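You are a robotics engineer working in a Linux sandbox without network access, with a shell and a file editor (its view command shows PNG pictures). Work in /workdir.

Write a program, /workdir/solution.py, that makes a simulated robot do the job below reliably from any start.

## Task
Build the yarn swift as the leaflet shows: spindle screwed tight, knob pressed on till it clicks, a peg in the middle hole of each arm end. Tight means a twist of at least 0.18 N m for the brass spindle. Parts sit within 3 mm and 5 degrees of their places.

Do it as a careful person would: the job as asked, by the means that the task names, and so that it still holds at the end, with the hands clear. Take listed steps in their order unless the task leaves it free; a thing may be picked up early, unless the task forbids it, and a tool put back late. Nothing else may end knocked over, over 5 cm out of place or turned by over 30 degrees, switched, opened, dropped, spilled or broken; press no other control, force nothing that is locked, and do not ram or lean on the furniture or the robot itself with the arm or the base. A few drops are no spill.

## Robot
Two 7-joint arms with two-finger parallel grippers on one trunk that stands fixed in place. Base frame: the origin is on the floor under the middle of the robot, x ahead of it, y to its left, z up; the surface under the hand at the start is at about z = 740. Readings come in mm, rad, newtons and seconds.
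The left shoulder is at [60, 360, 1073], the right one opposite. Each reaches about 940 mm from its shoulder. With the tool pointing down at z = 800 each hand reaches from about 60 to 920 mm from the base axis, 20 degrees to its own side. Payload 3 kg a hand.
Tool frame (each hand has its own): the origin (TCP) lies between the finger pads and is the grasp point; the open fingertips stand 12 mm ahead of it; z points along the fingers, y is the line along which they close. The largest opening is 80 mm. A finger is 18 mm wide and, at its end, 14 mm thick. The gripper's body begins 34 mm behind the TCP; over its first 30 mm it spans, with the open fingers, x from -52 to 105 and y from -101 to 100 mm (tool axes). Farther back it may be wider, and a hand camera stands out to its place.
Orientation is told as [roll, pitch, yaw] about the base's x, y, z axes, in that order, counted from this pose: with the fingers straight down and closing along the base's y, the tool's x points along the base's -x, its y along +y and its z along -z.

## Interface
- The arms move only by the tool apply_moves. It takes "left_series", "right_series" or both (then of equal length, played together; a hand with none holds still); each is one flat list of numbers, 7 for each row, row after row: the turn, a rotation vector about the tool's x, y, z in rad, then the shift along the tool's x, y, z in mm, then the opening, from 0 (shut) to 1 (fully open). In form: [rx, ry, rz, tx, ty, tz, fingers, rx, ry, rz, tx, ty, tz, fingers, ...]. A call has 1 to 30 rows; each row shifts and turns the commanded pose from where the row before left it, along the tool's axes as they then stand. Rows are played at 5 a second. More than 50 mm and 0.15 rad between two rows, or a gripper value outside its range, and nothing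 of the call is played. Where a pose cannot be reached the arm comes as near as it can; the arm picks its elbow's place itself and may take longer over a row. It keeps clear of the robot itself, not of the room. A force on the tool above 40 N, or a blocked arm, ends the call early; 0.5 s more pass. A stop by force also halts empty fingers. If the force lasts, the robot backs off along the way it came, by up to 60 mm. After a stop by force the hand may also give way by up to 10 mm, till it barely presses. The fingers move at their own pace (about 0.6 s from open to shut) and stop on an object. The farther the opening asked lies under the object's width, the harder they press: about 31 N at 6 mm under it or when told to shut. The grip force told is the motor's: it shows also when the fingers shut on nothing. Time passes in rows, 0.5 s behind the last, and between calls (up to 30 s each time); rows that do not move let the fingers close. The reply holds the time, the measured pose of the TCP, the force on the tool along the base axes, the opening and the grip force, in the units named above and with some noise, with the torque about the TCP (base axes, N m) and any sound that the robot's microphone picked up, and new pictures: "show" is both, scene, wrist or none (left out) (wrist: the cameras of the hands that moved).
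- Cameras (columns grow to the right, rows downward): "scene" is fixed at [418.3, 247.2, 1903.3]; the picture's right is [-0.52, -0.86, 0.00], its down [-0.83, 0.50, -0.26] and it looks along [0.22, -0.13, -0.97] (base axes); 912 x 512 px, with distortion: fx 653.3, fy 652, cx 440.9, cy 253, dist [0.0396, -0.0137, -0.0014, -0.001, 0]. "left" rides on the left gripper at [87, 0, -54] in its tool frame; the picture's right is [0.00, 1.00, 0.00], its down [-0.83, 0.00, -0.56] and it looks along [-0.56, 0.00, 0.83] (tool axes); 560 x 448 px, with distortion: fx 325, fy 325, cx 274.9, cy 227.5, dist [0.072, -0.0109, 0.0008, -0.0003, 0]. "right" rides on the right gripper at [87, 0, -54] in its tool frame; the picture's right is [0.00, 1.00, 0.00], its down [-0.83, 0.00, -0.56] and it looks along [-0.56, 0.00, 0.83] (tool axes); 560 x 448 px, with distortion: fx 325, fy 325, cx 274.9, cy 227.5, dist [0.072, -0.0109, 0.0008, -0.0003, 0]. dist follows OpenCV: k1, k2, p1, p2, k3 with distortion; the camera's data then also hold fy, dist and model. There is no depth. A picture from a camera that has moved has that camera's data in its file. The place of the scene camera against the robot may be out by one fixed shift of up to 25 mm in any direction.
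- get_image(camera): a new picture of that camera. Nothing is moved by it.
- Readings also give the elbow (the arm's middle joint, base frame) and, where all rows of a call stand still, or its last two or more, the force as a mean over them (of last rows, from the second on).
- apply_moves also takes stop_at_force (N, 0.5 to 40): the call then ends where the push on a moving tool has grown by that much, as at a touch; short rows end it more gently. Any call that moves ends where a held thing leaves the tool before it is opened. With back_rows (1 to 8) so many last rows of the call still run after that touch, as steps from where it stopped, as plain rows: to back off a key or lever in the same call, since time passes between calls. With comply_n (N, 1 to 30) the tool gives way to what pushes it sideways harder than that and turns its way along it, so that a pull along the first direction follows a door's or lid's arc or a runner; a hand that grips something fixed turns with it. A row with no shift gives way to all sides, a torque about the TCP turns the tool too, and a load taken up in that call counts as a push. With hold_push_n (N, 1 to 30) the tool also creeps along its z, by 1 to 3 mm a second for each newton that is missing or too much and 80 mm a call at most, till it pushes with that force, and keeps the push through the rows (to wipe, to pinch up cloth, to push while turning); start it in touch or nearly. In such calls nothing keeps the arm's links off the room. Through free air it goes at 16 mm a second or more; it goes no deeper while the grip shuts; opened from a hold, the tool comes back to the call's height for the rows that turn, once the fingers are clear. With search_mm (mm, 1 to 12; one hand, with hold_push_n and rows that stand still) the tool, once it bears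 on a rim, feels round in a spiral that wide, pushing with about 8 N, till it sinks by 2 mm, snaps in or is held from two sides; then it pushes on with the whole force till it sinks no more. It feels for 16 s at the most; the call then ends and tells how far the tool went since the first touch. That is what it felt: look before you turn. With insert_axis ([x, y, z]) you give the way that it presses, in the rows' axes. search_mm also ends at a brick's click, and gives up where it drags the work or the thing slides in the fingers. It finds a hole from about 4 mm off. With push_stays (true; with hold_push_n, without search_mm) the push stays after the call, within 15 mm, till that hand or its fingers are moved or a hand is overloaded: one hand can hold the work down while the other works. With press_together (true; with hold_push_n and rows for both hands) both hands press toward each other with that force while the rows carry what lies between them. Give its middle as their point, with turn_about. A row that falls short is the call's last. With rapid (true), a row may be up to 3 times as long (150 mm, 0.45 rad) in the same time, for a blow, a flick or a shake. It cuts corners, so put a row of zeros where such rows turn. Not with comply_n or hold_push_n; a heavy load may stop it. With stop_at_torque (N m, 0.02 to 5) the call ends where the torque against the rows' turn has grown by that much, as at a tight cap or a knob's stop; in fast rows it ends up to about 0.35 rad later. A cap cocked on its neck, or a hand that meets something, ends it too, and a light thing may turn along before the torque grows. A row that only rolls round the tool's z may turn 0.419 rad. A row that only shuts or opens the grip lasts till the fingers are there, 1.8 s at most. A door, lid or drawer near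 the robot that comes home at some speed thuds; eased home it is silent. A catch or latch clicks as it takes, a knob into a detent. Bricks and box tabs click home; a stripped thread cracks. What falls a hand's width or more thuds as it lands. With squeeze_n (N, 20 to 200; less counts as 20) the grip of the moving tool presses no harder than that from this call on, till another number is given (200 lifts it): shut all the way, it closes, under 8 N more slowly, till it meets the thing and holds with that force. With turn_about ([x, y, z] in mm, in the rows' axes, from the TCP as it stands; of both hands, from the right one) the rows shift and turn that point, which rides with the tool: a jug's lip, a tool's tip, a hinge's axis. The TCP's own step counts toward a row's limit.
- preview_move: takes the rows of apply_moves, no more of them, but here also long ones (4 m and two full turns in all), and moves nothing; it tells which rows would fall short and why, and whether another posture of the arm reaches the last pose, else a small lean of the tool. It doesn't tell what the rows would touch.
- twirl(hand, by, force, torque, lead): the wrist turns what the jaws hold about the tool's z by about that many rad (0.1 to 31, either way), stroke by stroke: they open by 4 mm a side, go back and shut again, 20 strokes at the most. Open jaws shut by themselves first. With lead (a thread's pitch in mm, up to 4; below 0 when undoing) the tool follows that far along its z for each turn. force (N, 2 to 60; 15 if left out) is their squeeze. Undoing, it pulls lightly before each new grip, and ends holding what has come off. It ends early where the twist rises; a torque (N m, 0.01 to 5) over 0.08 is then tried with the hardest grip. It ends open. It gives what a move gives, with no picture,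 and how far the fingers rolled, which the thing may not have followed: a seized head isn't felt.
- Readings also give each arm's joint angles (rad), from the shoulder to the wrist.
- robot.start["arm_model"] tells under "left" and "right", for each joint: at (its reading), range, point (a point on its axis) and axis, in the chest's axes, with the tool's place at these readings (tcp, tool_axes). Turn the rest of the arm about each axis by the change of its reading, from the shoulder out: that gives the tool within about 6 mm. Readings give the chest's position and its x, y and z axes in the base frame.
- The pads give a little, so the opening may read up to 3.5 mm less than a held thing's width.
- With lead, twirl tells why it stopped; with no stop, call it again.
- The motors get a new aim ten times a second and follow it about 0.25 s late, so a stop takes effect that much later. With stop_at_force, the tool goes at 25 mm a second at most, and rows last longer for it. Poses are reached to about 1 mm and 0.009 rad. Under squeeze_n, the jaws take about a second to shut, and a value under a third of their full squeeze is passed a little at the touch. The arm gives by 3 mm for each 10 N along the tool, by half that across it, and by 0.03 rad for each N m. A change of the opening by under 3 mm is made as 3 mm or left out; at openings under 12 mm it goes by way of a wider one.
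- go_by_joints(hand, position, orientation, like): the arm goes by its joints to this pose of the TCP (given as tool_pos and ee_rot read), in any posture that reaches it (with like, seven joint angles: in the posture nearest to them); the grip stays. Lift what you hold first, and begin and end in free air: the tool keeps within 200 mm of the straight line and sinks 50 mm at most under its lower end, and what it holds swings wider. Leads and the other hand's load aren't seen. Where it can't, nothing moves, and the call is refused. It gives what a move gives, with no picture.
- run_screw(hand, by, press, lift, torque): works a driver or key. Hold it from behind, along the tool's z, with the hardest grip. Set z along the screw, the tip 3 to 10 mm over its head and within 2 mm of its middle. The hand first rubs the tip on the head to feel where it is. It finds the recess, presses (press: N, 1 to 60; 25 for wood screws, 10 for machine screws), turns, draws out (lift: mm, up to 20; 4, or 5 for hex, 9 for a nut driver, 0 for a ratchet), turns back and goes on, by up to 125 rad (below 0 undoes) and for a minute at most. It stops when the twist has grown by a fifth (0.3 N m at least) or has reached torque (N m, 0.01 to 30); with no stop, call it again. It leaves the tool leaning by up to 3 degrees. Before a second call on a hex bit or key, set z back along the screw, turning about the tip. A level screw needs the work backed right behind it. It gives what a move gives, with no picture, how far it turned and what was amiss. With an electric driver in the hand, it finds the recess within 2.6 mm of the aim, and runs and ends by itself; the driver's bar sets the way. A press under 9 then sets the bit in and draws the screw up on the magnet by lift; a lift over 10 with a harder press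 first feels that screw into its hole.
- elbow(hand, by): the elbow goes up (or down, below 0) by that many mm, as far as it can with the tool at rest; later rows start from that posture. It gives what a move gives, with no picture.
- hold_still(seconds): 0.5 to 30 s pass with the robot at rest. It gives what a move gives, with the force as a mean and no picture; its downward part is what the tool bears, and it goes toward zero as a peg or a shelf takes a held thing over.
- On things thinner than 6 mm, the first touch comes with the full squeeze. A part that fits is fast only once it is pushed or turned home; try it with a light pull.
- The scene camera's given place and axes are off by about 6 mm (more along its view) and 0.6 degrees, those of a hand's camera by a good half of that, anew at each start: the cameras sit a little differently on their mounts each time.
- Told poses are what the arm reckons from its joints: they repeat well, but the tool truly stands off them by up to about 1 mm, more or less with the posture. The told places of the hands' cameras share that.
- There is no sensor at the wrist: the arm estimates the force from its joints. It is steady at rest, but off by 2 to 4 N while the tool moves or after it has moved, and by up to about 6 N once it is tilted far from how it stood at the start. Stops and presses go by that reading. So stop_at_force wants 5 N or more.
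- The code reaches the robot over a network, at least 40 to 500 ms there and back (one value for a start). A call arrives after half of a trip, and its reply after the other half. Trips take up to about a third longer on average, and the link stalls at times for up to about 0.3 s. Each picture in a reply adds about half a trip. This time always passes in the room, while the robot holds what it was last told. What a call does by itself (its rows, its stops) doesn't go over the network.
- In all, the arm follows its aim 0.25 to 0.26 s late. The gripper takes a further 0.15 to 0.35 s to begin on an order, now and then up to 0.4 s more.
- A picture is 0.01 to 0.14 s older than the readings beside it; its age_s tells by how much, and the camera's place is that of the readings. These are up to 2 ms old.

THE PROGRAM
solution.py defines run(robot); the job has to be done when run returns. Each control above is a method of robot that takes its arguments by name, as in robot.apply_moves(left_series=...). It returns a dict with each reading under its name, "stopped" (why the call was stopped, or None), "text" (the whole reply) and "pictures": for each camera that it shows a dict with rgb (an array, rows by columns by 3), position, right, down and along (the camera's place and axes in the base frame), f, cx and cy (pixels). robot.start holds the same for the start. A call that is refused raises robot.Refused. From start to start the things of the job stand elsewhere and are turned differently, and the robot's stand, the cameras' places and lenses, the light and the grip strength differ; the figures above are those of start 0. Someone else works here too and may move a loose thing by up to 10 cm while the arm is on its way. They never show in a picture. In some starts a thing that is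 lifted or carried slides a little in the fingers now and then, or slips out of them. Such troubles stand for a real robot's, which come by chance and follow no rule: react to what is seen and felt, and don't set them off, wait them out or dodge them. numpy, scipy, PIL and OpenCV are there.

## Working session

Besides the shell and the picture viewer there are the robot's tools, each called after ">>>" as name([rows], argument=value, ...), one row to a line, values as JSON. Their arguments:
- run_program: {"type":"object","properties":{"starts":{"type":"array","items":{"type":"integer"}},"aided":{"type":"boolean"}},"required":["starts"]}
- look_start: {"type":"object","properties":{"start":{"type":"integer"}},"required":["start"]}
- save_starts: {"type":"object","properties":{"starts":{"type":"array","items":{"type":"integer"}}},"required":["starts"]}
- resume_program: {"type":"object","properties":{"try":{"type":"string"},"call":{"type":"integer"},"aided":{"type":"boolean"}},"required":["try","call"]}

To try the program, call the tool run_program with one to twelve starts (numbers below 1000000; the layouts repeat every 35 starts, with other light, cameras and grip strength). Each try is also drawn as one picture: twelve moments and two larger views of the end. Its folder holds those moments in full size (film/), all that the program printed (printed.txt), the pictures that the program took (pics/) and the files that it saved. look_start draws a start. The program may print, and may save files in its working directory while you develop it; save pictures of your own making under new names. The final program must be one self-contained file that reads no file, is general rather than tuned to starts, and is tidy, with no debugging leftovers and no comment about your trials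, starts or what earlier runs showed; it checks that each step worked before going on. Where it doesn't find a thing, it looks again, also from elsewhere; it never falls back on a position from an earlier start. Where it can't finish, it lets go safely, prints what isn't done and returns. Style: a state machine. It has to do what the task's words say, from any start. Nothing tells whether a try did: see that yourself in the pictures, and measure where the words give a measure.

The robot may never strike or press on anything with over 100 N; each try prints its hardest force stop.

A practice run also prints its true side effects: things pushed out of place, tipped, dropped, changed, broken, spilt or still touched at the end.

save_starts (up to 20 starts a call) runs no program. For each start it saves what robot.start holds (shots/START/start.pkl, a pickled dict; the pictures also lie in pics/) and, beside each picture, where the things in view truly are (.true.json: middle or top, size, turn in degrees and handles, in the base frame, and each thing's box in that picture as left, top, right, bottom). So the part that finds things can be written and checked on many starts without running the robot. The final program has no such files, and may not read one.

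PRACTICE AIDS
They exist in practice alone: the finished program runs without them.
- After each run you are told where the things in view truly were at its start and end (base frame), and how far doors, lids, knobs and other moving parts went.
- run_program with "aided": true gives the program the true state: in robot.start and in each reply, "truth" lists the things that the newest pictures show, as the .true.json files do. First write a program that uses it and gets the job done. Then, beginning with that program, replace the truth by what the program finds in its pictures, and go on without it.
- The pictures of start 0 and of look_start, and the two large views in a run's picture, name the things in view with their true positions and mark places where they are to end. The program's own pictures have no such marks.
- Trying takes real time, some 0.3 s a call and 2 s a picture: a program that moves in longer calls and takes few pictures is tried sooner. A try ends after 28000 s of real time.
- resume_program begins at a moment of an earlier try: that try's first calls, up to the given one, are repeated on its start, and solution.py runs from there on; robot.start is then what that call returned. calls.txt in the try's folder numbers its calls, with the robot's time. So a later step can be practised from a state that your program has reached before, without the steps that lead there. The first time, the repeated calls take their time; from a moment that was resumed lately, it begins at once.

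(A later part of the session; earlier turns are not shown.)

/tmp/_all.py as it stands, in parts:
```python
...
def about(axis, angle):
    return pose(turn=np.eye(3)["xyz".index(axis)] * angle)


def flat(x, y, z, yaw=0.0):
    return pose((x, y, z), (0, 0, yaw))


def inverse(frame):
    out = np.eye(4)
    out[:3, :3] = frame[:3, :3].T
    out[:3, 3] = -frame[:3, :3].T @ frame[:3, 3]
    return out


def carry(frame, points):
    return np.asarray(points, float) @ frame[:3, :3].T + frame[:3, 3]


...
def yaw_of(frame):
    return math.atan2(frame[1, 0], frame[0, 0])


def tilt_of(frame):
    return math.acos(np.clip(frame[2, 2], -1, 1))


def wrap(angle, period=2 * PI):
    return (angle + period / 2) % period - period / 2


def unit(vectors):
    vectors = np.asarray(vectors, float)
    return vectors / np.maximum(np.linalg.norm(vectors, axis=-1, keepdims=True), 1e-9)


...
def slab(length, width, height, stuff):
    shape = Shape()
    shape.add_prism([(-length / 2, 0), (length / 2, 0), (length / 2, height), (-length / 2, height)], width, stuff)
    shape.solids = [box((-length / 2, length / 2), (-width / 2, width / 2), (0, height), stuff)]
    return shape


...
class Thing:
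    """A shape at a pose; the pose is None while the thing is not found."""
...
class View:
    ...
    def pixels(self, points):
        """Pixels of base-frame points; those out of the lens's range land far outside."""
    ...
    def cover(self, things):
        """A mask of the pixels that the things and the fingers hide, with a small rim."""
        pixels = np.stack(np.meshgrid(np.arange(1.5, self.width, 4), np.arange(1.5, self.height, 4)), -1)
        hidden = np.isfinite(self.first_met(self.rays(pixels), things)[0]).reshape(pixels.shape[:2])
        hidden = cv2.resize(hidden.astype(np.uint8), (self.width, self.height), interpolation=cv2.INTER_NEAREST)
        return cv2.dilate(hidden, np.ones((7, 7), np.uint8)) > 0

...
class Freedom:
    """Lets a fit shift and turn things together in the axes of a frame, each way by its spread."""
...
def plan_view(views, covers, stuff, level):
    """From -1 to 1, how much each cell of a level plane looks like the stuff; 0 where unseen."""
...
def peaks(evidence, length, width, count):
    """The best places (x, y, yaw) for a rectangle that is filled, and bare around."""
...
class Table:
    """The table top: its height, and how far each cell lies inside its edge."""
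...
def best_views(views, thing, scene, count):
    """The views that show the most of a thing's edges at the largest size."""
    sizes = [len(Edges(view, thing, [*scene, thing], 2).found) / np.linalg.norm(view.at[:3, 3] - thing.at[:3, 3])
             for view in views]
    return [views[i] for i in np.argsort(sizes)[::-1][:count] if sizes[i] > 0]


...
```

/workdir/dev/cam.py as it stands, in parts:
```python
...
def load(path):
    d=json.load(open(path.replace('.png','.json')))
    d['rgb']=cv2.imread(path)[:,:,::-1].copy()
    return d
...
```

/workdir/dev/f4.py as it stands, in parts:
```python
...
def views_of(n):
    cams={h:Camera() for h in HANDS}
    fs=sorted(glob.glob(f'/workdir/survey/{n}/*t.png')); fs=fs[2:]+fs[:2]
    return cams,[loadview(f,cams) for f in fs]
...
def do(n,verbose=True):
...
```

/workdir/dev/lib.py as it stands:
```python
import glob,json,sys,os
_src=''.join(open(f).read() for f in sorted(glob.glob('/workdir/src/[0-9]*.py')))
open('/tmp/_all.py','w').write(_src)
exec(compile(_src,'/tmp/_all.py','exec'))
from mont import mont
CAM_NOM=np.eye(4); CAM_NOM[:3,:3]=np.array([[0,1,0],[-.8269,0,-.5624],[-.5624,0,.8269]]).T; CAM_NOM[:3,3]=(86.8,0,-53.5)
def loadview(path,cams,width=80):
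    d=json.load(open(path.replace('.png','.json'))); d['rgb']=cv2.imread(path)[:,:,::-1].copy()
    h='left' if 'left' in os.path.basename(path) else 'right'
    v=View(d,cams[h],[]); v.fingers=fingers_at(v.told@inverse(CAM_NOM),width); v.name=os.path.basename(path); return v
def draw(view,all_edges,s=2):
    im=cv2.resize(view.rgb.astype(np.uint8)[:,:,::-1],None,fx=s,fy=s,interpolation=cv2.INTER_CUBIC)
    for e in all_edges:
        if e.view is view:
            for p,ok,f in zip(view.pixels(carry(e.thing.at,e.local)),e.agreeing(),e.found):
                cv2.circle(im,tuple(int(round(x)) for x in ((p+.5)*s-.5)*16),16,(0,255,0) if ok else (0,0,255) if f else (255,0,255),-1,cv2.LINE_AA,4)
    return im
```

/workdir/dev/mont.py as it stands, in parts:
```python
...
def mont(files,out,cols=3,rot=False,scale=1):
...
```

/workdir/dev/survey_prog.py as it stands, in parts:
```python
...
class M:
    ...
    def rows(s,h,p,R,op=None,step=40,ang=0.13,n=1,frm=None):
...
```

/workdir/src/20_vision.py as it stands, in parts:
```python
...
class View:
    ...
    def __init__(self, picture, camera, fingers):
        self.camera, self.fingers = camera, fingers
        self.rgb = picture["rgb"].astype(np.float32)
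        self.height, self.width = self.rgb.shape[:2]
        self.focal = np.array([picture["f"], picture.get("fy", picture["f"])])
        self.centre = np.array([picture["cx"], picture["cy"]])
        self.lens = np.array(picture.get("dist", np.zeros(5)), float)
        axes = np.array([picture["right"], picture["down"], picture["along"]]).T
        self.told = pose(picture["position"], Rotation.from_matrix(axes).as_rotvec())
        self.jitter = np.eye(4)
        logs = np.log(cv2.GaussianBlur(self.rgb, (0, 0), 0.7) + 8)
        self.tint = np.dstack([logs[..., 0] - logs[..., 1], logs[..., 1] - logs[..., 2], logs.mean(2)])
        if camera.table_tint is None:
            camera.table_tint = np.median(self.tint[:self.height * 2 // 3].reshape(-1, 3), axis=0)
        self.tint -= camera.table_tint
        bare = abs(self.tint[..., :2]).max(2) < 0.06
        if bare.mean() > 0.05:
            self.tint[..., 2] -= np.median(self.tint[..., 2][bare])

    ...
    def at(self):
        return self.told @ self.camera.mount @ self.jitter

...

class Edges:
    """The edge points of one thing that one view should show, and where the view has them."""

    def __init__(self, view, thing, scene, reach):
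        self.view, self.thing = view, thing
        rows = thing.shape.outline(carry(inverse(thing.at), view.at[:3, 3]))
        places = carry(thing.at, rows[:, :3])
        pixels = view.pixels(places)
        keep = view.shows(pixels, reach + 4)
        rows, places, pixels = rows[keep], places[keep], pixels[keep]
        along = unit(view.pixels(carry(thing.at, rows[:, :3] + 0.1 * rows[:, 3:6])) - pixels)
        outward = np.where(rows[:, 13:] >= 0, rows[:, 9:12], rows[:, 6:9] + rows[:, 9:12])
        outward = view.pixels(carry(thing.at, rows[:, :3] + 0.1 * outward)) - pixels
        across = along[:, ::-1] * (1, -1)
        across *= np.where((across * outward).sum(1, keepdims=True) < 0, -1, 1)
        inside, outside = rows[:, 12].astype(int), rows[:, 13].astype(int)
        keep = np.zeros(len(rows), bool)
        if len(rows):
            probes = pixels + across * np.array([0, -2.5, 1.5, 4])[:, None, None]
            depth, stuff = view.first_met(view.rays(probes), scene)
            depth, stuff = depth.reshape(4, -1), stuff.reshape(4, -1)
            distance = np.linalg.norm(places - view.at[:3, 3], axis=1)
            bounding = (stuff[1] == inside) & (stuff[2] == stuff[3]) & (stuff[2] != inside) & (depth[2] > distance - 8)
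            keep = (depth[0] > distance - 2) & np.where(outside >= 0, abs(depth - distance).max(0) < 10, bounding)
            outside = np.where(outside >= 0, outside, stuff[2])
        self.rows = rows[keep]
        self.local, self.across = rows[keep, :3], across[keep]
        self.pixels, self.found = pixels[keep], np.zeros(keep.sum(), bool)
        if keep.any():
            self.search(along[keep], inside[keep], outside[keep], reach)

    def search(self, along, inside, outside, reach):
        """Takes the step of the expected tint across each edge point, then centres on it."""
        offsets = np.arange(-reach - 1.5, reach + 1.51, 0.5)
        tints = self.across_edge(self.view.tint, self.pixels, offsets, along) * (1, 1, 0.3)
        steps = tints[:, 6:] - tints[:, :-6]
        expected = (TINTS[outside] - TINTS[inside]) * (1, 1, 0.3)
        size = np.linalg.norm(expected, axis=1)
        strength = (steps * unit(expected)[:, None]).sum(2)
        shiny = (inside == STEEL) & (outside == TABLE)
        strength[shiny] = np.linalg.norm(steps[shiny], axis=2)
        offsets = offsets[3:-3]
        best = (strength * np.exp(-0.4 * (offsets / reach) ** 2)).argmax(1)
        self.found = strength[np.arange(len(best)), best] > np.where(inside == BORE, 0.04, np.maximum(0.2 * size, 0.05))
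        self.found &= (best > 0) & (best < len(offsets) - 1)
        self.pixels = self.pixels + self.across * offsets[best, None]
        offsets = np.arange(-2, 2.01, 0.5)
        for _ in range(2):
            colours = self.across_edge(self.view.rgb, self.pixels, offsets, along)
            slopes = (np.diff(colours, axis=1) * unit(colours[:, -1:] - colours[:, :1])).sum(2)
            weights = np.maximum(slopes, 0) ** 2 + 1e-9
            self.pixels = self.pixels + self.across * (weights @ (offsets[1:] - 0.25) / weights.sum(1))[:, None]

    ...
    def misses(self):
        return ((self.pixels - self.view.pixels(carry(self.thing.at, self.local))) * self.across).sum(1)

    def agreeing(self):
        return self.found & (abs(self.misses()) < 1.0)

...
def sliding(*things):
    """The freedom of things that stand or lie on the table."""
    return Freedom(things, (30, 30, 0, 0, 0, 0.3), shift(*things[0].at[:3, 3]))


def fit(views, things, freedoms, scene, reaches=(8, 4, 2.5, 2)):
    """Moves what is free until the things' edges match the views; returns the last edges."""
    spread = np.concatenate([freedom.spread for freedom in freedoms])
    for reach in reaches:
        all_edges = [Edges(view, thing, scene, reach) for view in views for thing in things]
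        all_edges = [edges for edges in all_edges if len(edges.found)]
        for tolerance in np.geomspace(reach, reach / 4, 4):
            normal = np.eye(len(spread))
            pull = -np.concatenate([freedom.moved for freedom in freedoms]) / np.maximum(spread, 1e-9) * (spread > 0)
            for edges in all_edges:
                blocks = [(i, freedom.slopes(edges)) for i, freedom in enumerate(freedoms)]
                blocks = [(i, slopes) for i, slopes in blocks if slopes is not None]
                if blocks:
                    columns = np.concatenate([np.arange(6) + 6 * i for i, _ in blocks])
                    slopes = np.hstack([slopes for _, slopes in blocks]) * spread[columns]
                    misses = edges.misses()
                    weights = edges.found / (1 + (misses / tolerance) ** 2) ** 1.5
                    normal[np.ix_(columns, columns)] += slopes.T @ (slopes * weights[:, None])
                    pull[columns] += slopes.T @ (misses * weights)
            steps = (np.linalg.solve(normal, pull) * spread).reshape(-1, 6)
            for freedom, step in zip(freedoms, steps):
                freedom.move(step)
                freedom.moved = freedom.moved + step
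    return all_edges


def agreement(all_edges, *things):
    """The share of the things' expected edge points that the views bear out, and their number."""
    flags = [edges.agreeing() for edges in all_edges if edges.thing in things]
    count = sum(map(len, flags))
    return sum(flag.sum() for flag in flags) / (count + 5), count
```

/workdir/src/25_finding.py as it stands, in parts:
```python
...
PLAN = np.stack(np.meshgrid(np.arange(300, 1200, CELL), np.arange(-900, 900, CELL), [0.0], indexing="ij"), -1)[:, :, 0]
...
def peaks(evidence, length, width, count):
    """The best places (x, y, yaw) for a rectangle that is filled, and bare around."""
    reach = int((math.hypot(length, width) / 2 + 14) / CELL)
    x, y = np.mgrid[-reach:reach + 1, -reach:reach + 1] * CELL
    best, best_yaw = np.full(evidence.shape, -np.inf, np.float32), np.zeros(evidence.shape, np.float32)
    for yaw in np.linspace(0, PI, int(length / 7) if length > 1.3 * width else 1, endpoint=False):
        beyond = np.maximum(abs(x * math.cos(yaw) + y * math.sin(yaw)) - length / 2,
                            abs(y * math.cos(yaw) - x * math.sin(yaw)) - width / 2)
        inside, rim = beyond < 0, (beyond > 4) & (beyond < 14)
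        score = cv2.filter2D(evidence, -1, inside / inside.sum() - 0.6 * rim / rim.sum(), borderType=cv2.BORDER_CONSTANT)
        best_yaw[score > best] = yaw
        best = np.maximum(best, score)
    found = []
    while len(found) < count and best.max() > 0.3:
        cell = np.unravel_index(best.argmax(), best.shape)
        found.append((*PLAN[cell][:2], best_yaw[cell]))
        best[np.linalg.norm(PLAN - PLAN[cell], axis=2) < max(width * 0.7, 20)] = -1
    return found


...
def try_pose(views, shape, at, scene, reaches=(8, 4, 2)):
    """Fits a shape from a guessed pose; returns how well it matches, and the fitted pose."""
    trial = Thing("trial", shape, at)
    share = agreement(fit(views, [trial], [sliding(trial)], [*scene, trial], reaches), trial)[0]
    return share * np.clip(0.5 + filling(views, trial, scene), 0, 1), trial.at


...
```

View /tmp/a.png

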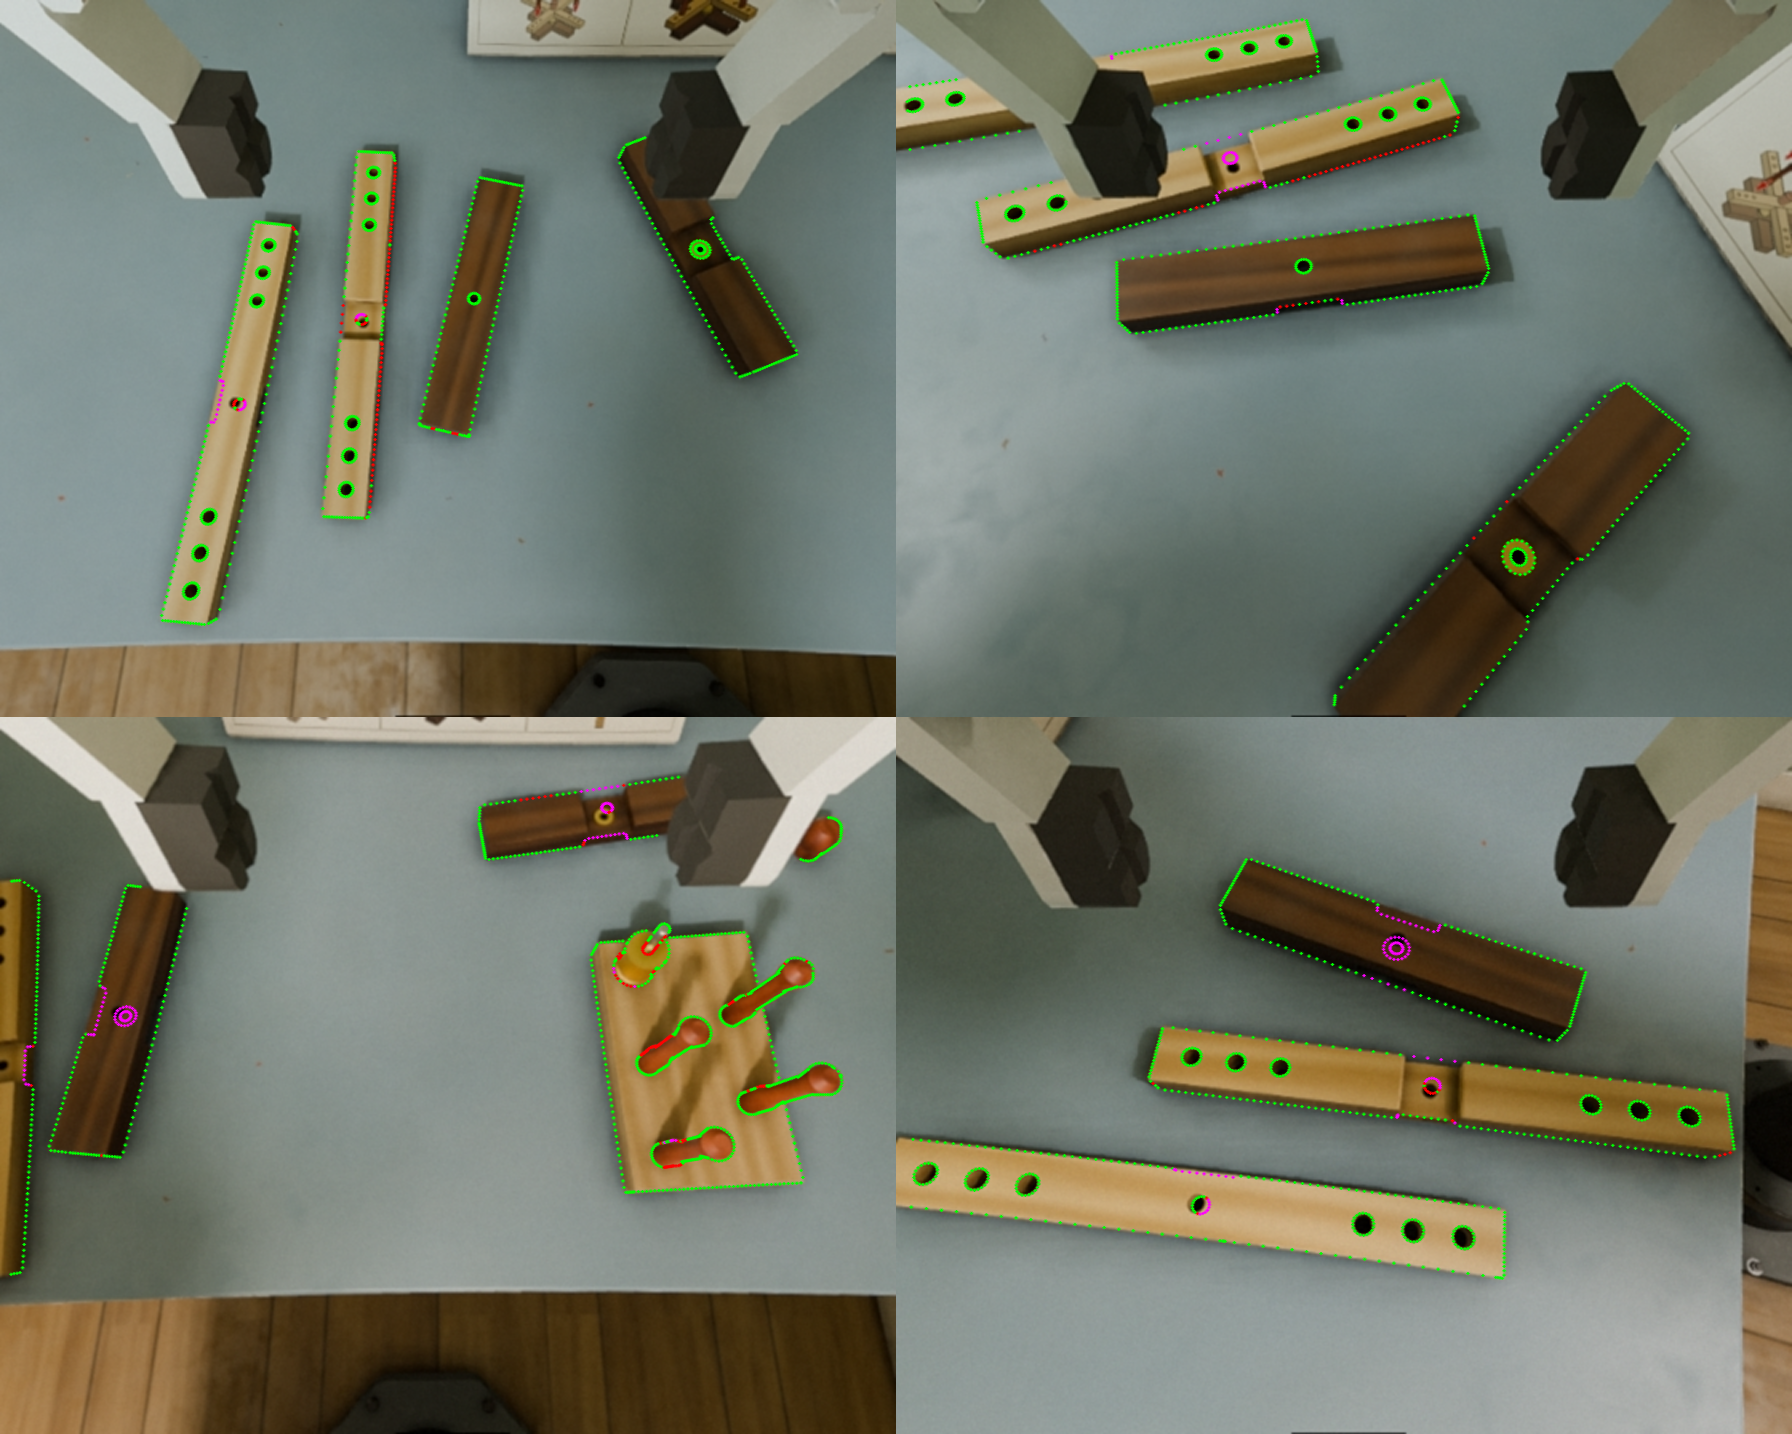

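```bash
cd /workdir; python3 - <<'E'
s=open('src/20_vision.py').read()
s=s.replace('''            camera.table_tint = np.median(self.tint[:self.height * 2 // 3].reshape(-1, 3), axis=0)
''','''            tints = self.tint[:self.height * 2 // 3].reshape(-1, 3)
            warmth = tints[:, 0] + tints[:, 1]
            camera.table_tint = np.median(tints[warmth < np.percentile(warmth, 20) + 0.1], axis=0)
''')
s=s.replace('''            slopes = (np.diff(colours, axis=1) * unit(colours[:, -1:] - colours[:, :1])).sum(2)
''','''            change, beyond = colours[:, -1:] - colours[:, :1], unit(colours[:, -1:])
            change -= self.shaded[:, None, None] * beyond * (change * beyond).sum(2, keepdims=True)
            slopes = (np.diff(colours, axis=1) * unit(change)).sum(2)
''')
s=s.replace('''        self.rows = rows[keep]
''','''        self.rows = rows[keep]
        self.shaded = np.zeros(keep.sum(),bool)|(MODE[0]==2)
        if MODE[0]==1: self.shaded = (places[keep,2]<744)
''')
s=s.replace('class Edges:','MODE=[0]\nclass Edges:')
open('src/20_vision.py','w').write(s)
s=open('src/25_finding.py').read()
s=s.replace('''    share = agreement(fit(views, [trial], [sliding(trial)], [*scene, trial], reaches), trial)[0]
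''','''    all_edges = fit(views, [trial], [sliding(trial)], [*scene, trial], reaches)
    share = agreement(all_edges, trial)[0]
    if isinstance(shape, Bar):
        share *= 0.4 + 0.6 * agreement(all_edges, trial, within=22)[0]
''')
open('src/25_finding.py','w').write(s)
s=open('src/20_vision.py').read()
s=s.replace('''def agreement(all_edges, *things):''','''def agreement(all_edges, *things, within=np.inf):''')
s=s.replace('''flags = [edges.agreeing() for edges''','''flags = [edges.agreeing()[abs(edges.local[:, 0]) < within] for edges''')
open('src/20_vision.py','w').write(s)
E
cat > dev/f6.py <<'E'
from f4 import *
for n in map(int,sys.argv[1:]):
    MODE[0]=1
    V,T,E,cams,table=do(n)
    for mode in (0,2):
        MODE[0]=mode
        E=[Edges(v,t,T,2.5) for v in V for t in T]
        out=[]
        for nm in ['foot','arm','block']:
            for lab,sel in [('bot',lambda r:(r[:,2]<.1)),('top',lambda r:(r[:,2]>15)&(r[:,13]<0)),('mark',lambda r:r[:,13]>=0)]:
                m=np.concatenate([e.misses()[e.found&sel(e.rows)] for e in E if nm in e.thing.name and len(e.found)])
                out.append('%s %s %.2f %.2f %.2f|'%(nm[0],lab,*np.percentile(m,[10,50,90])))
        print(' ',mode,*out)
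E
export OMP_NUM_THREADS=1 OPENBLAS_NUM_THREADS=1; python3 dev/f6.py 0 1  >/tmp/o1 & python3 dev/f6.py 13 29 > /tmp/o2; wait; cat /tmp/o1 /tmp/o2
```

```text
0 12s z739.3 b 1.39/0.71 lf 0.84/0.31 uf 0.93/0.30 la 0.96/0.42 ua 0.89/0.32 k 0.92/0.10 se 0.25/0.24 | 0.87 0.86 0.88 0.92 0.91 0.88 0.91 0.99 0.96 0.90 0.29
  0 f bot -2.52 -0.06 0.36| f top -0.35 -0.11 0.16| f mark -0.32 -0.01 0.20| a bot -0.60 0.58 1.63| a top -0.19 -0.02 0.17| a mark -0.35 -0.10 0.10| b bot -1.00 -0.29 0.35| b top -0.22 0.00 0.26| b mark -0.26 -0.09 0.24|
  2 f bot -2.33 -0.31 0.12| f top -0.39 -0.12 0.16| f mark -0.23 0.04 0.31| a bot -0.34 -0.08 0.14| a top -0.10 0.06 0.29| a mark -0.21 0.01 0.24| b bot -0.26 -0.02 0.28| b top -0.19 0.09 0.73| b mark -0.16 0.03 0.42|
1 12s z739.9 b 1.34/0.71 lf 0.97/0.36 uf 0.83/0.26 la 0.54/0.37 ua 0.47/0.35 k 0.94/0.12 se 0.68/0.63 | 0.95 0.90 0.88 0.86 0.90 0.96 0.93 0.89 0.88 0.94 0.66
  0 f bot -0.44 -0.05 0.19| f top -0.48 -0.16 0.08| f mark -0.46 -0.08 0.21| a bot -1.47 -0.19 0.17| a top -0.19 -0.02 0.17| a mark -0.31 -0.09 0.13| b bot -0.53 -0.11 0.23| b top -0.17 0.05 0.26| b mark -0.37 -0.17 0.15|
  2 f bot -0.99 -0.38 0.07| f top -0.66 -0.25 0.00| f mark -0.41 0.04 0.34| a bot -0.61 -0.13 0.10| a top -0.15 0.06 0.34| a mark -0.18 0.05 0.30| b bot -0.34 -0.08 0.19| b top -0.15 0.10 0.50| b mark -0.15 0.10 0.30|
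13 12s z739.0 b 1.53/0.73 lf 0.85/0.34 uf 0.64/0.20 la 0.95/0.46 ua 0.92/0.36 k 0.88/0.08 se 0.60/0.33 | 0.96 0.85 0.84 0.93 0.93 0.90 0.78 0.97 0.98 0.90 0.59
  0 f bot -0.55 -0.14 0.19| f top -0.37 -0.13 0.11| f mark -0.43 -0.12 0.17| a bot -1.64 0.13 1.44| a top -0.26 -0.04 0.28| a mark -0.62 -0.30 0.00| b bot -1.40 -0.38 0.25| b top -0.21 0.02 0.18| b mark -0.24 -0.03 0.17|
  2 f bot -2.02 -0.90 -0.10| f top -0.62 -0.25 -0.01| f mark -0.27 0.13 0.53| a bot -0.84 -0.34 -0.04| a top -0.24 0.04 0.42| a mark -0.41 -0.12 0.20| b bot -0.47 -0.08 0.14| b top -0.19 0.07 0.54| b mark -0.11 0.12 0.34|
29 12s z740.0 b 1.32/0.78 lf 0.32/0.17 uf 0.25/0.19 la 0.57/0.40 ua 0.53/0.38 k 0.95/0.02 se 0.65/0.34 | 0.97 0.85 0.89 0.84 0.87 0.60 0.65 0.89 0.87 0.92 0.67Traceback (most recent call last):
  File "/workdir/dev/f6.py", line 12, in <module>
    out.append('%s %s %.2f %.2f %.2f|'%(nm[0],lab,*np.percentile(m,[10,50,90])))
                                                   ~~~~~~~~~~~~~^^^^^^^^^^^^^^
    return _quantile_unchecked(
        a, q, axis, out, overwrite_input, method, keepdims, weights)
    return _ureduce(a,
                    func=_quantile_ureduce_func,
    ...<5 lines>...
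                    overwrite_input=overwrite_input,
                    method=method)
    r = func(a, **kwargs)
    result = _quantile(arr,
                       quantiles=q,
    ...<2 lines>...
                       out=out,
                       weights=wgt)
    slices_having_nans = np.isnan(arr[-1, ...])
                                  ~~~^^^^^^^^^
IndexError: index -1 is out of bounds for axis 0 with size 0
```

```bash
cd /workdir; python3 - <<'E'
s=open('src/20_vision.py').read()
s=s.replace('''        self.shaded = np.zeros(keep.sum(),bool)|(MODE[0]==2)
        if MODE[0]==1: self.shaded = (places[keep,2]<744)
''','''        self.grounded = rows[keep, 6:12:3].T is None
        self.shaded = (thing.at[2, :3] @ rows[keep, 6:9].T < -0.9) | (thing.at[2, :3] @ rows[keep, 9:12].T < -0.9)
''').replace('''        self.grounded = rows[keep, 6:12:3].T is None
''','').replace('MODE=[0]\n','')
s=s.replace('''            change -= self.shaded[:, None, None] * beyond''','''            change -= (self.shaded & (inside != WALNUT))[:, None, None] * beyond''')
s=s.replace('''(abs(self.misses()) < 1.0)''','''(abs(self.misses()) < np.where(self.shaded, 2.0, 1.0))''')
s=s.replace('''weights = edges.found / (1''','''weights = edges.found * np.where(edges.shaded, 0.2, 1) / (1''')
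open('src/20_vision.py','w').write(s)
E
cat > dev/f7.py <<'E'
from f4 import *
for n in (29,1):
    V,T,E,cams,table=do(n)
    for shape in (LOWER_FOOT,UPPER_FOOT,LOWER_ARM,UPPER_ARM):
        print([(round(sc,2),p[:2,3].round()) for sc,p in search(V,shape,T[:5],table,shape.rests)])
E
python3 dev/f7.py
```

```text
29 10s z740.1 b 1.23/0.76 lf 0.37/0.22 uf 0.28/0.19 la 0.58/0.41 ua 0.54/0.41 k 0.98/0.02 se 0.70/0.32 | 0.98 0.86 0.90 0.87 0.89 0.68 0.70 0.90 0.90 0.98 0.71
[(np.float64(0.36), array([694., 214.])), (np.float64(0.22), array([719., 211.])), (np.float64(0.18), array([665., 218.]))]
[(np.float64(0.82), array([694., 214.])), (np.float64(0.29), array([720., 211.])), (np.float64(0.25), array([663., 218.]))]
[(np.float64(0.58), array([756., 393.])), (np.float64(0.41), array([781., 396.])), (np.float64(0.37), array([731., 389.]))]
[(np.float64(0.91), array([756., 393.])), (np.float64(0.43), array([781., 396.])), (np.float64(0.39), array([731., 389.]))]
1 11s z739.9 b 1.33/0.71 lf 0.98/0.36 uf 0.92/0.30 la 0.54/0.38 ua 0.52/0.39 k 0.96/0.14 se 0.70/0.66 | 0.95 0.91 0.89 0.88 0.91 0.99 0.97 0.89 0.89 0.96 0.68
[(np.float64(0.98), array([775.,  26.])), (np.float64(0.36), array([679., 175.])), (np.float64(0.22), array([708., 176.]))]
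[(np.float64(0.92), array([679., 175.])), (np.float64(0.31), array([775.,  26.])), (np.float64(0.3), array([707., 176.]))]
[(np.float64(0.55), array([764., 342.])), (np.float64(0.37), array([789., 344.])), (np.float64(0.34), array([739., 341.]))]
[(np.float64(0.98), array([764., 342.])), (np.float64(0.42), array([789., 344.])), (np.float64(0.41), array([739., 341.]))]
```

```bash
cd /workdir; python3 - <<'E'
s=open('src/25_finding.py').read()
s=s.replace('''        best[np.linalg.norm(PLAN - PLAN[cell], axis=2) < max(width * 0.7, 20)] = -1
''','''        near = abs(carry(inverse(flat(*PLAN[cell], best_yaw[cell])), PLAN))
        best[(near[..., 0] < 0.7 * length) & (near[..., 1] < 0.7 * width)] = -1
''')
open('src/25_finding.py','w').write(s)
E
export OMP_NUM_THREADS=1 OPENBLAS_NUM_THREADS=1; python3 dev/f4.py $(seq 0 17) >/tmp/o1 2>&1 & python3 dev/f4.py $(seq 18 34) > /tmp/o2 2>&1; wait; cat /tmp/o1 /tmp/o2 | cut -d'|' -f1
```

```text
0 11s z739.2 b 1.39/0.71 lf 0.88/0.32 uf 0.94/0.44 la 0.96/0.45 ua 0.93/0.50 k 0.94/0.09 se 0.24/0.23 
1 11s z739.9 b 1.32/0.71 lf 0.98/0.36 uf 0.92/0.16 la 0.95/0.54 ua 0.98/0.32 k 0.96/0.13 se 0.70/0.67 
2 12s z739.0 b 1.45/0.79 lf 0.97/0.30 uf 0.94/0.41 la 0.95/0.47 ua 0.77/0.55 k 0.96/0.19 se 0.44/0.40 
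3 11s z739.9 b 1.59/0.81 lf 0.98/0.31 uf 0.85/0.51 la 0.93/0.42 ua 0.90/0.55 k 0.98/0.05 se 0.71/0.66 
4 11s z738.5 b 1.54/0.80 lf 0.98/0.35 uf 0.96/0.44 la 0.97/0.44 ua 0.90/0.50 k 0.98/0.13 se 0.78/0.65 
5 11s z740.1 b 1.24/0.70 lf 0.91/0.35 uf 0.92/0.51 la 0.88/0.44 ua 0.94/0.53 k 0.92/0.06 se 0.74/0.22 
6 12s z740.1 b 1.39/0.80 lf 0.95/0.39 uf 0.94/0.35 la 0.93/0.47 ua 0.88/0.54 k 0.98/0.25 se 0.76/0.64 
7 11s z740.0 b 1.35/0.66 lf 0.95/0.34 uf 0.95/0.52 la 0.96/0.42 ua 0.92/0.53 k 0.93/0.08 se 0.71/0.62 
8 11s z740.6 b 1.44/0.72 lf 0.91/0.37 uf 0.92/0.49 la 0.75/0.63 ua 0.92/0.49 k 0.96/0.00 se 0.63/0.45 
9 12s z739.5 b 1.61/0.80 lf 0.98/0.33 uf 0.97/0.47 la 0.94/0.44 ua 0.96/0.14 k 0.97/0.08 se 0.67/0.60 
10 11s z740.5 b 1.53/0.82 lf 0.96/0.41 uf 0.86/0.35 la 0.96/0.40 ua 0.87/0.53 k 0.95/0.10 se 0.64/0.59 
11 12s z739.6 b 1.43/0.82 lf 0.98/0.32 uf 0.87/0.41 la 0.96/0.46 ua 0.94/0.56 k 0.97/0.17 se 0.77/0.54 
12 12s z739.9 b 1.47/0.80 lf 0.97/0.30 uf 0.90/0.36 la 0.95/0.44 ua 0.93/0.07 k 0.97/0.04 se 0.77/0.66 
13 12s z739.0 b 1.53/0.73 lf 0.97/0.42 uf 0.87/0.43 la 0.96/0.46 ua 0.95/0.49 k 0.93/0.12 se 0.60/0.35 
14 11s z739.8 b 1.76/0.85 lf 0.94/0.36 uf 0.93/0.47 la 0.96/0.43 ua 0.85/0.47 k 0.97/0.11 se 0.57/0.50 
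15 11s z740.4 b 1.61/0.81 lf 0.96/0.33 uf 0.94/0.47 la 0.94/0.51 ua 0.86/0.50 k 0.98/0.14 se 0.68/0.58 
16 13s z738.7 b 1.38/0.70 lf 0.98/0.40 uf 0.93/0.53 la 0.95/0.39 ua 0.90/0.39 k 0.98/0.06 se 0.66/0.59 
17 12s z740.5 b 1.50/0.88 lf 0.95/0.34 uf 0.86/0.65 la 0.93/0.48 ua 0.90/0.46 k 0.91/0.12 se 0.76/0.62 
18 10s z739.1 b 1.68/0.87 lf 0.94/0.40 uf 0.84/0.18 la 0.96/0.54 ua 0.95/0.27 k 0.78/0.03 se 0.53/0.35 
19 11s z739.4 b 1.32/0.73 lf 0.94/0.35 uf 0.89/0.52 la 0.96/0.55 ua 0.93/0.40 k 0.98/0.14 se 0.61/0.52 
20 12s z739.8 b 1.52/0.82 lf 0.91/0.37 uf 0.92/0.46 la 0.91/0.57 ua 0.83/0.51 k 0.96/0.05 se 0.73/0.70 
21 11s z739.4 b 1.68/0.77 lf 0.94/0.31 uf 0.87/0.43 la 0.97/0.57 ua 0.98/0.31 k 0.96/0.07 se 0.75/0.71 
22 11s z739.5 b 1.70/0.79 lf 0.98/0.35 uf 0.87/0.50 la 0.96/0.54 ua 0.97/0.38 k 0.94/0.06 se 0.64/0.60 
23 11s z740.7 b 1.27/0.72 lf 0.94/0.34 uf 0.98/0.43 la 0.96/0.43 ua 0.96/0.58 k 0.78/0.13 se 0.53/0.48 
24 11s z740.9 b 1.74/0.84 lf 0.97/0.33 uf 0.87/0.46 la 0.92/0.43 ua 0.95/0.53 k 0.97/0.22 se 0.76/0.69 
25 12s z740.2 b 1.54/0.82 lf 0.95/0.31 uf 0.97/0.15 la 0.97/0.47 ua 0.91/0.45 k 0.98/0.12 se 0.70/0.66 
26 12s z739.6 b 1.74/0.80 lf 0.95/0.34 uf 0.87/0.37 la 0.95/0.45 ua 0.91/0.50 k 0.96/0.07 se 0.45/0.41 
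27 11s z739.8 b 1.46/0.73 lf 0.97/0.38 uf 0.94/0.48 la 0.97/0.48 ua 0.90/0.50 k 0.98/0.12 se 0.78/0.66 
28 12s z740.4 b 1.47/0.85 lf 0.93/0.32 uf 0.86/0.19 la 0.95/0.55 ua 0.94/0.23 k 0.96/0.24 se 0.67/0.64 
29 11s z740.1 b 1.28/0.77 lf 0.92/0.37 uf 0.82/0.09 la 0.93/0.58 ua 0.91/0.33 k 0.98/0.02 se 0.71/0.32 
30 11s z740.0 b 1.79/0.84 lf 0.91/0.32 uf 0.89/0.39 la 0.97/0.56 ua 0.94/0.51 k 0.95/0.23 se 0.68/0.68 
31 12s z737.7 b 1.42/0.81 lf 0.97/0.37 uf 0.90/0.15 la 0.97/0.40 ua 0.94/0.50 k 0.97/0.09 se 0.38/0.33 
32 10s z740.8 b 1.38/0.77 lf 0.92/0.30 uf 0.89/0.11 la 0.91/0.45 ua 0.94/0.54 k 0.95/0.04 se 0.72/0.57 
33 12s z739.1 b 1.37/0.77 lf 0.93/0.36 uf 0.93/0.51 la 0.96/0.43 ua 0.92/0.50 k 0.97/0.07 se 0.66/0.59 
34 12s z740.6 b 1.75/0.78 lf 0.96/0.37 uf 0.91/0.40 la 0.95/0.48 ua 0.95/0.53 k 0.96/0.12 se 0.76/0.66 
```

```bash
cd /workdir; cat >> dev/f4.py <<'E'
SH={'block':BLOCK,'lower foot':LOWER_FOOT,'upper foot':UPPER_FOOT,'lower arm':LOWER_ARM,'upper arm':UPPER_ARM,'knob':KNOB,'spindle':SPINDLE,'peg':PEG}
def layout(n,views=True):
    d=pickle.load(open(f'/workdir/survey/lay{n}.pkl','rb'))
    T=[Thing(k,SH[k],a) for k,a in d['things']]; table=Table(740.); table.z,table.inset,table.left,table.right=d['table']
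    if not views: return T,table
    cams,V=views_of(n)
    for h in cams: cams[h].mount=d['mounts'][h]
    return V,T,cams,table
def crop(v,E,p,r=32,s=4):
    im=draw(v,E,s); c=(v.pixels(p)*s).astype(int); im=np.pad(im,((r*s,)*2,(r*s,)*2,(0,0)))
    return im[c[1]:c[1]+2*r*s,c[0]:c[0]+2*r*s]
E
cat > dev/f8.py <<'E'
from f4 import *
ims=[]
for n in range(35):
    V,T,cams,table=layout(n); sp=T[-1]
    v=best_views(V,sp,T[:-1],1)[0]
    im=crop(v,[Edges(v,sp,T,2)],carry(sp.at,(0,0,22)),r=44,s=3).copy(); cv2.putText(im,str(n),(3,18),0,0.6,(255,255,255),2); ims.append(im)
mont(ims,'/tmp/a.png',7,0)
E
python3 dev/f8.py
```

```text
(no output)
```

View /tmp/a.png

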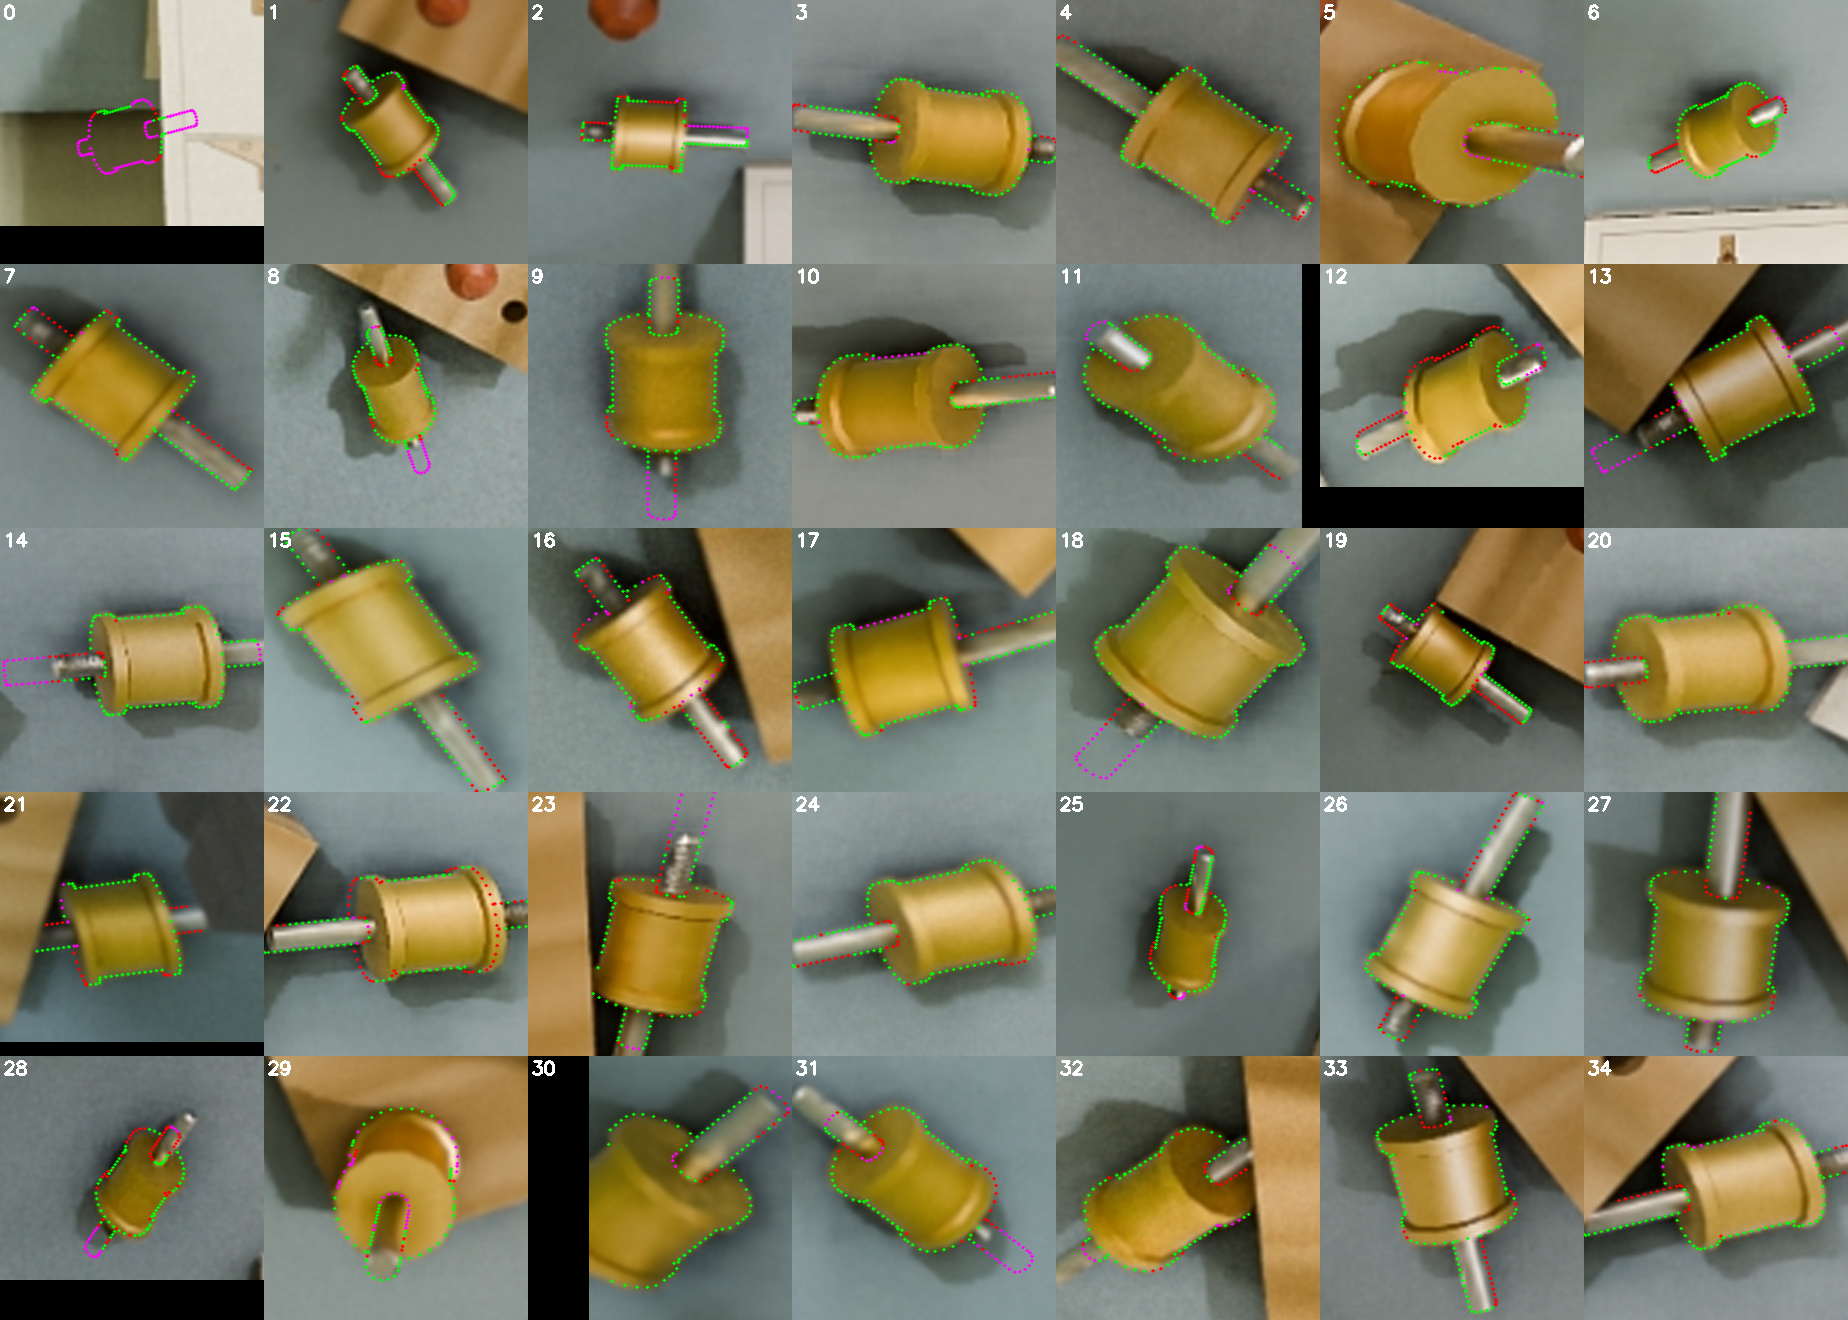

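```bash
cd /workdir; cat > dev/f9.py <<'E'
from f4 import *
ims=[]
for n in (5,31,25,16,0,9):
    V,T,cams,table=layout(n)
    ev=plan_view(V,[v.cover(T[:-1]) for v in V],PAPER,table.z)
    x,y,yaw=peaks(np.where(table.inset>0,ev,-0.5),420,30,1)[0]
    yaw=wrap(yaw-PI/2,PI)
    best=[]
    for W in (400,410,420,430,440):
      for lean in (0.15,0.3,0.45):
        sh=slab(3,W,297,PAPER)
        t=Thing('l',sh,flat(x-15,y,table.z,yaw)@about('y',lean))
        E=fit(V,[t],[sliding(t),Freedom([t],(0,0,0,0,0.2,0),t.at.copy())],T[:-1]+[t],(10,6,3,2))
        best.append((agreement(E,t)[0],W,tilt_of(t.at),t.at[:3,3].round(1),yaw_of(t.at),E))
    b=max(best,key=lambda b:b[0]); print(n,round(x),round(y),round(yaw,2),b[:5])
    if n in(5,31): ims+=[draw(V[i],b[5],1) for i in (8,10)]
mont(ims,'/tmp/a.png',4,1,0.8)
E
python3 dev/f9.py
```

```text
5 885 216 -0.21 (np.float64(0.7409326424870466), 420, 0.4339253403855668, array([871.2, 219.9, 740. ]), -0.20348028600257362)
31 840 111 0.16 (np.float64(0.7917525773195876), 420, 0.4391976831842219, array([823.7, 115.6, 737.7]), 0.13730723747765547)
25 954 -33 -0.21 (np.float64(0.7736486486486487), 430, 0.33971229627304433, array([937.9, -35. , 740.2]), -0.24877522402729443)
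16 927 186 -0.1 (np.float64(0.7087719298245614), 410, 0.0699534202316656, array([913.1, 183.6, 738.8]), -0.10059129811300886)
0 921 36 0.0 (np.float64(0.7183908045977011), 420, 0.3993458331268561, array([906.2,  35.9, 739.4]), 0.0022121733696387315)
9 882 168 0.05 (np.float64(0.72), 410, 0.34817853447043207, array([868. , 171.9, 739.7]), 0.06011725613928494)
```

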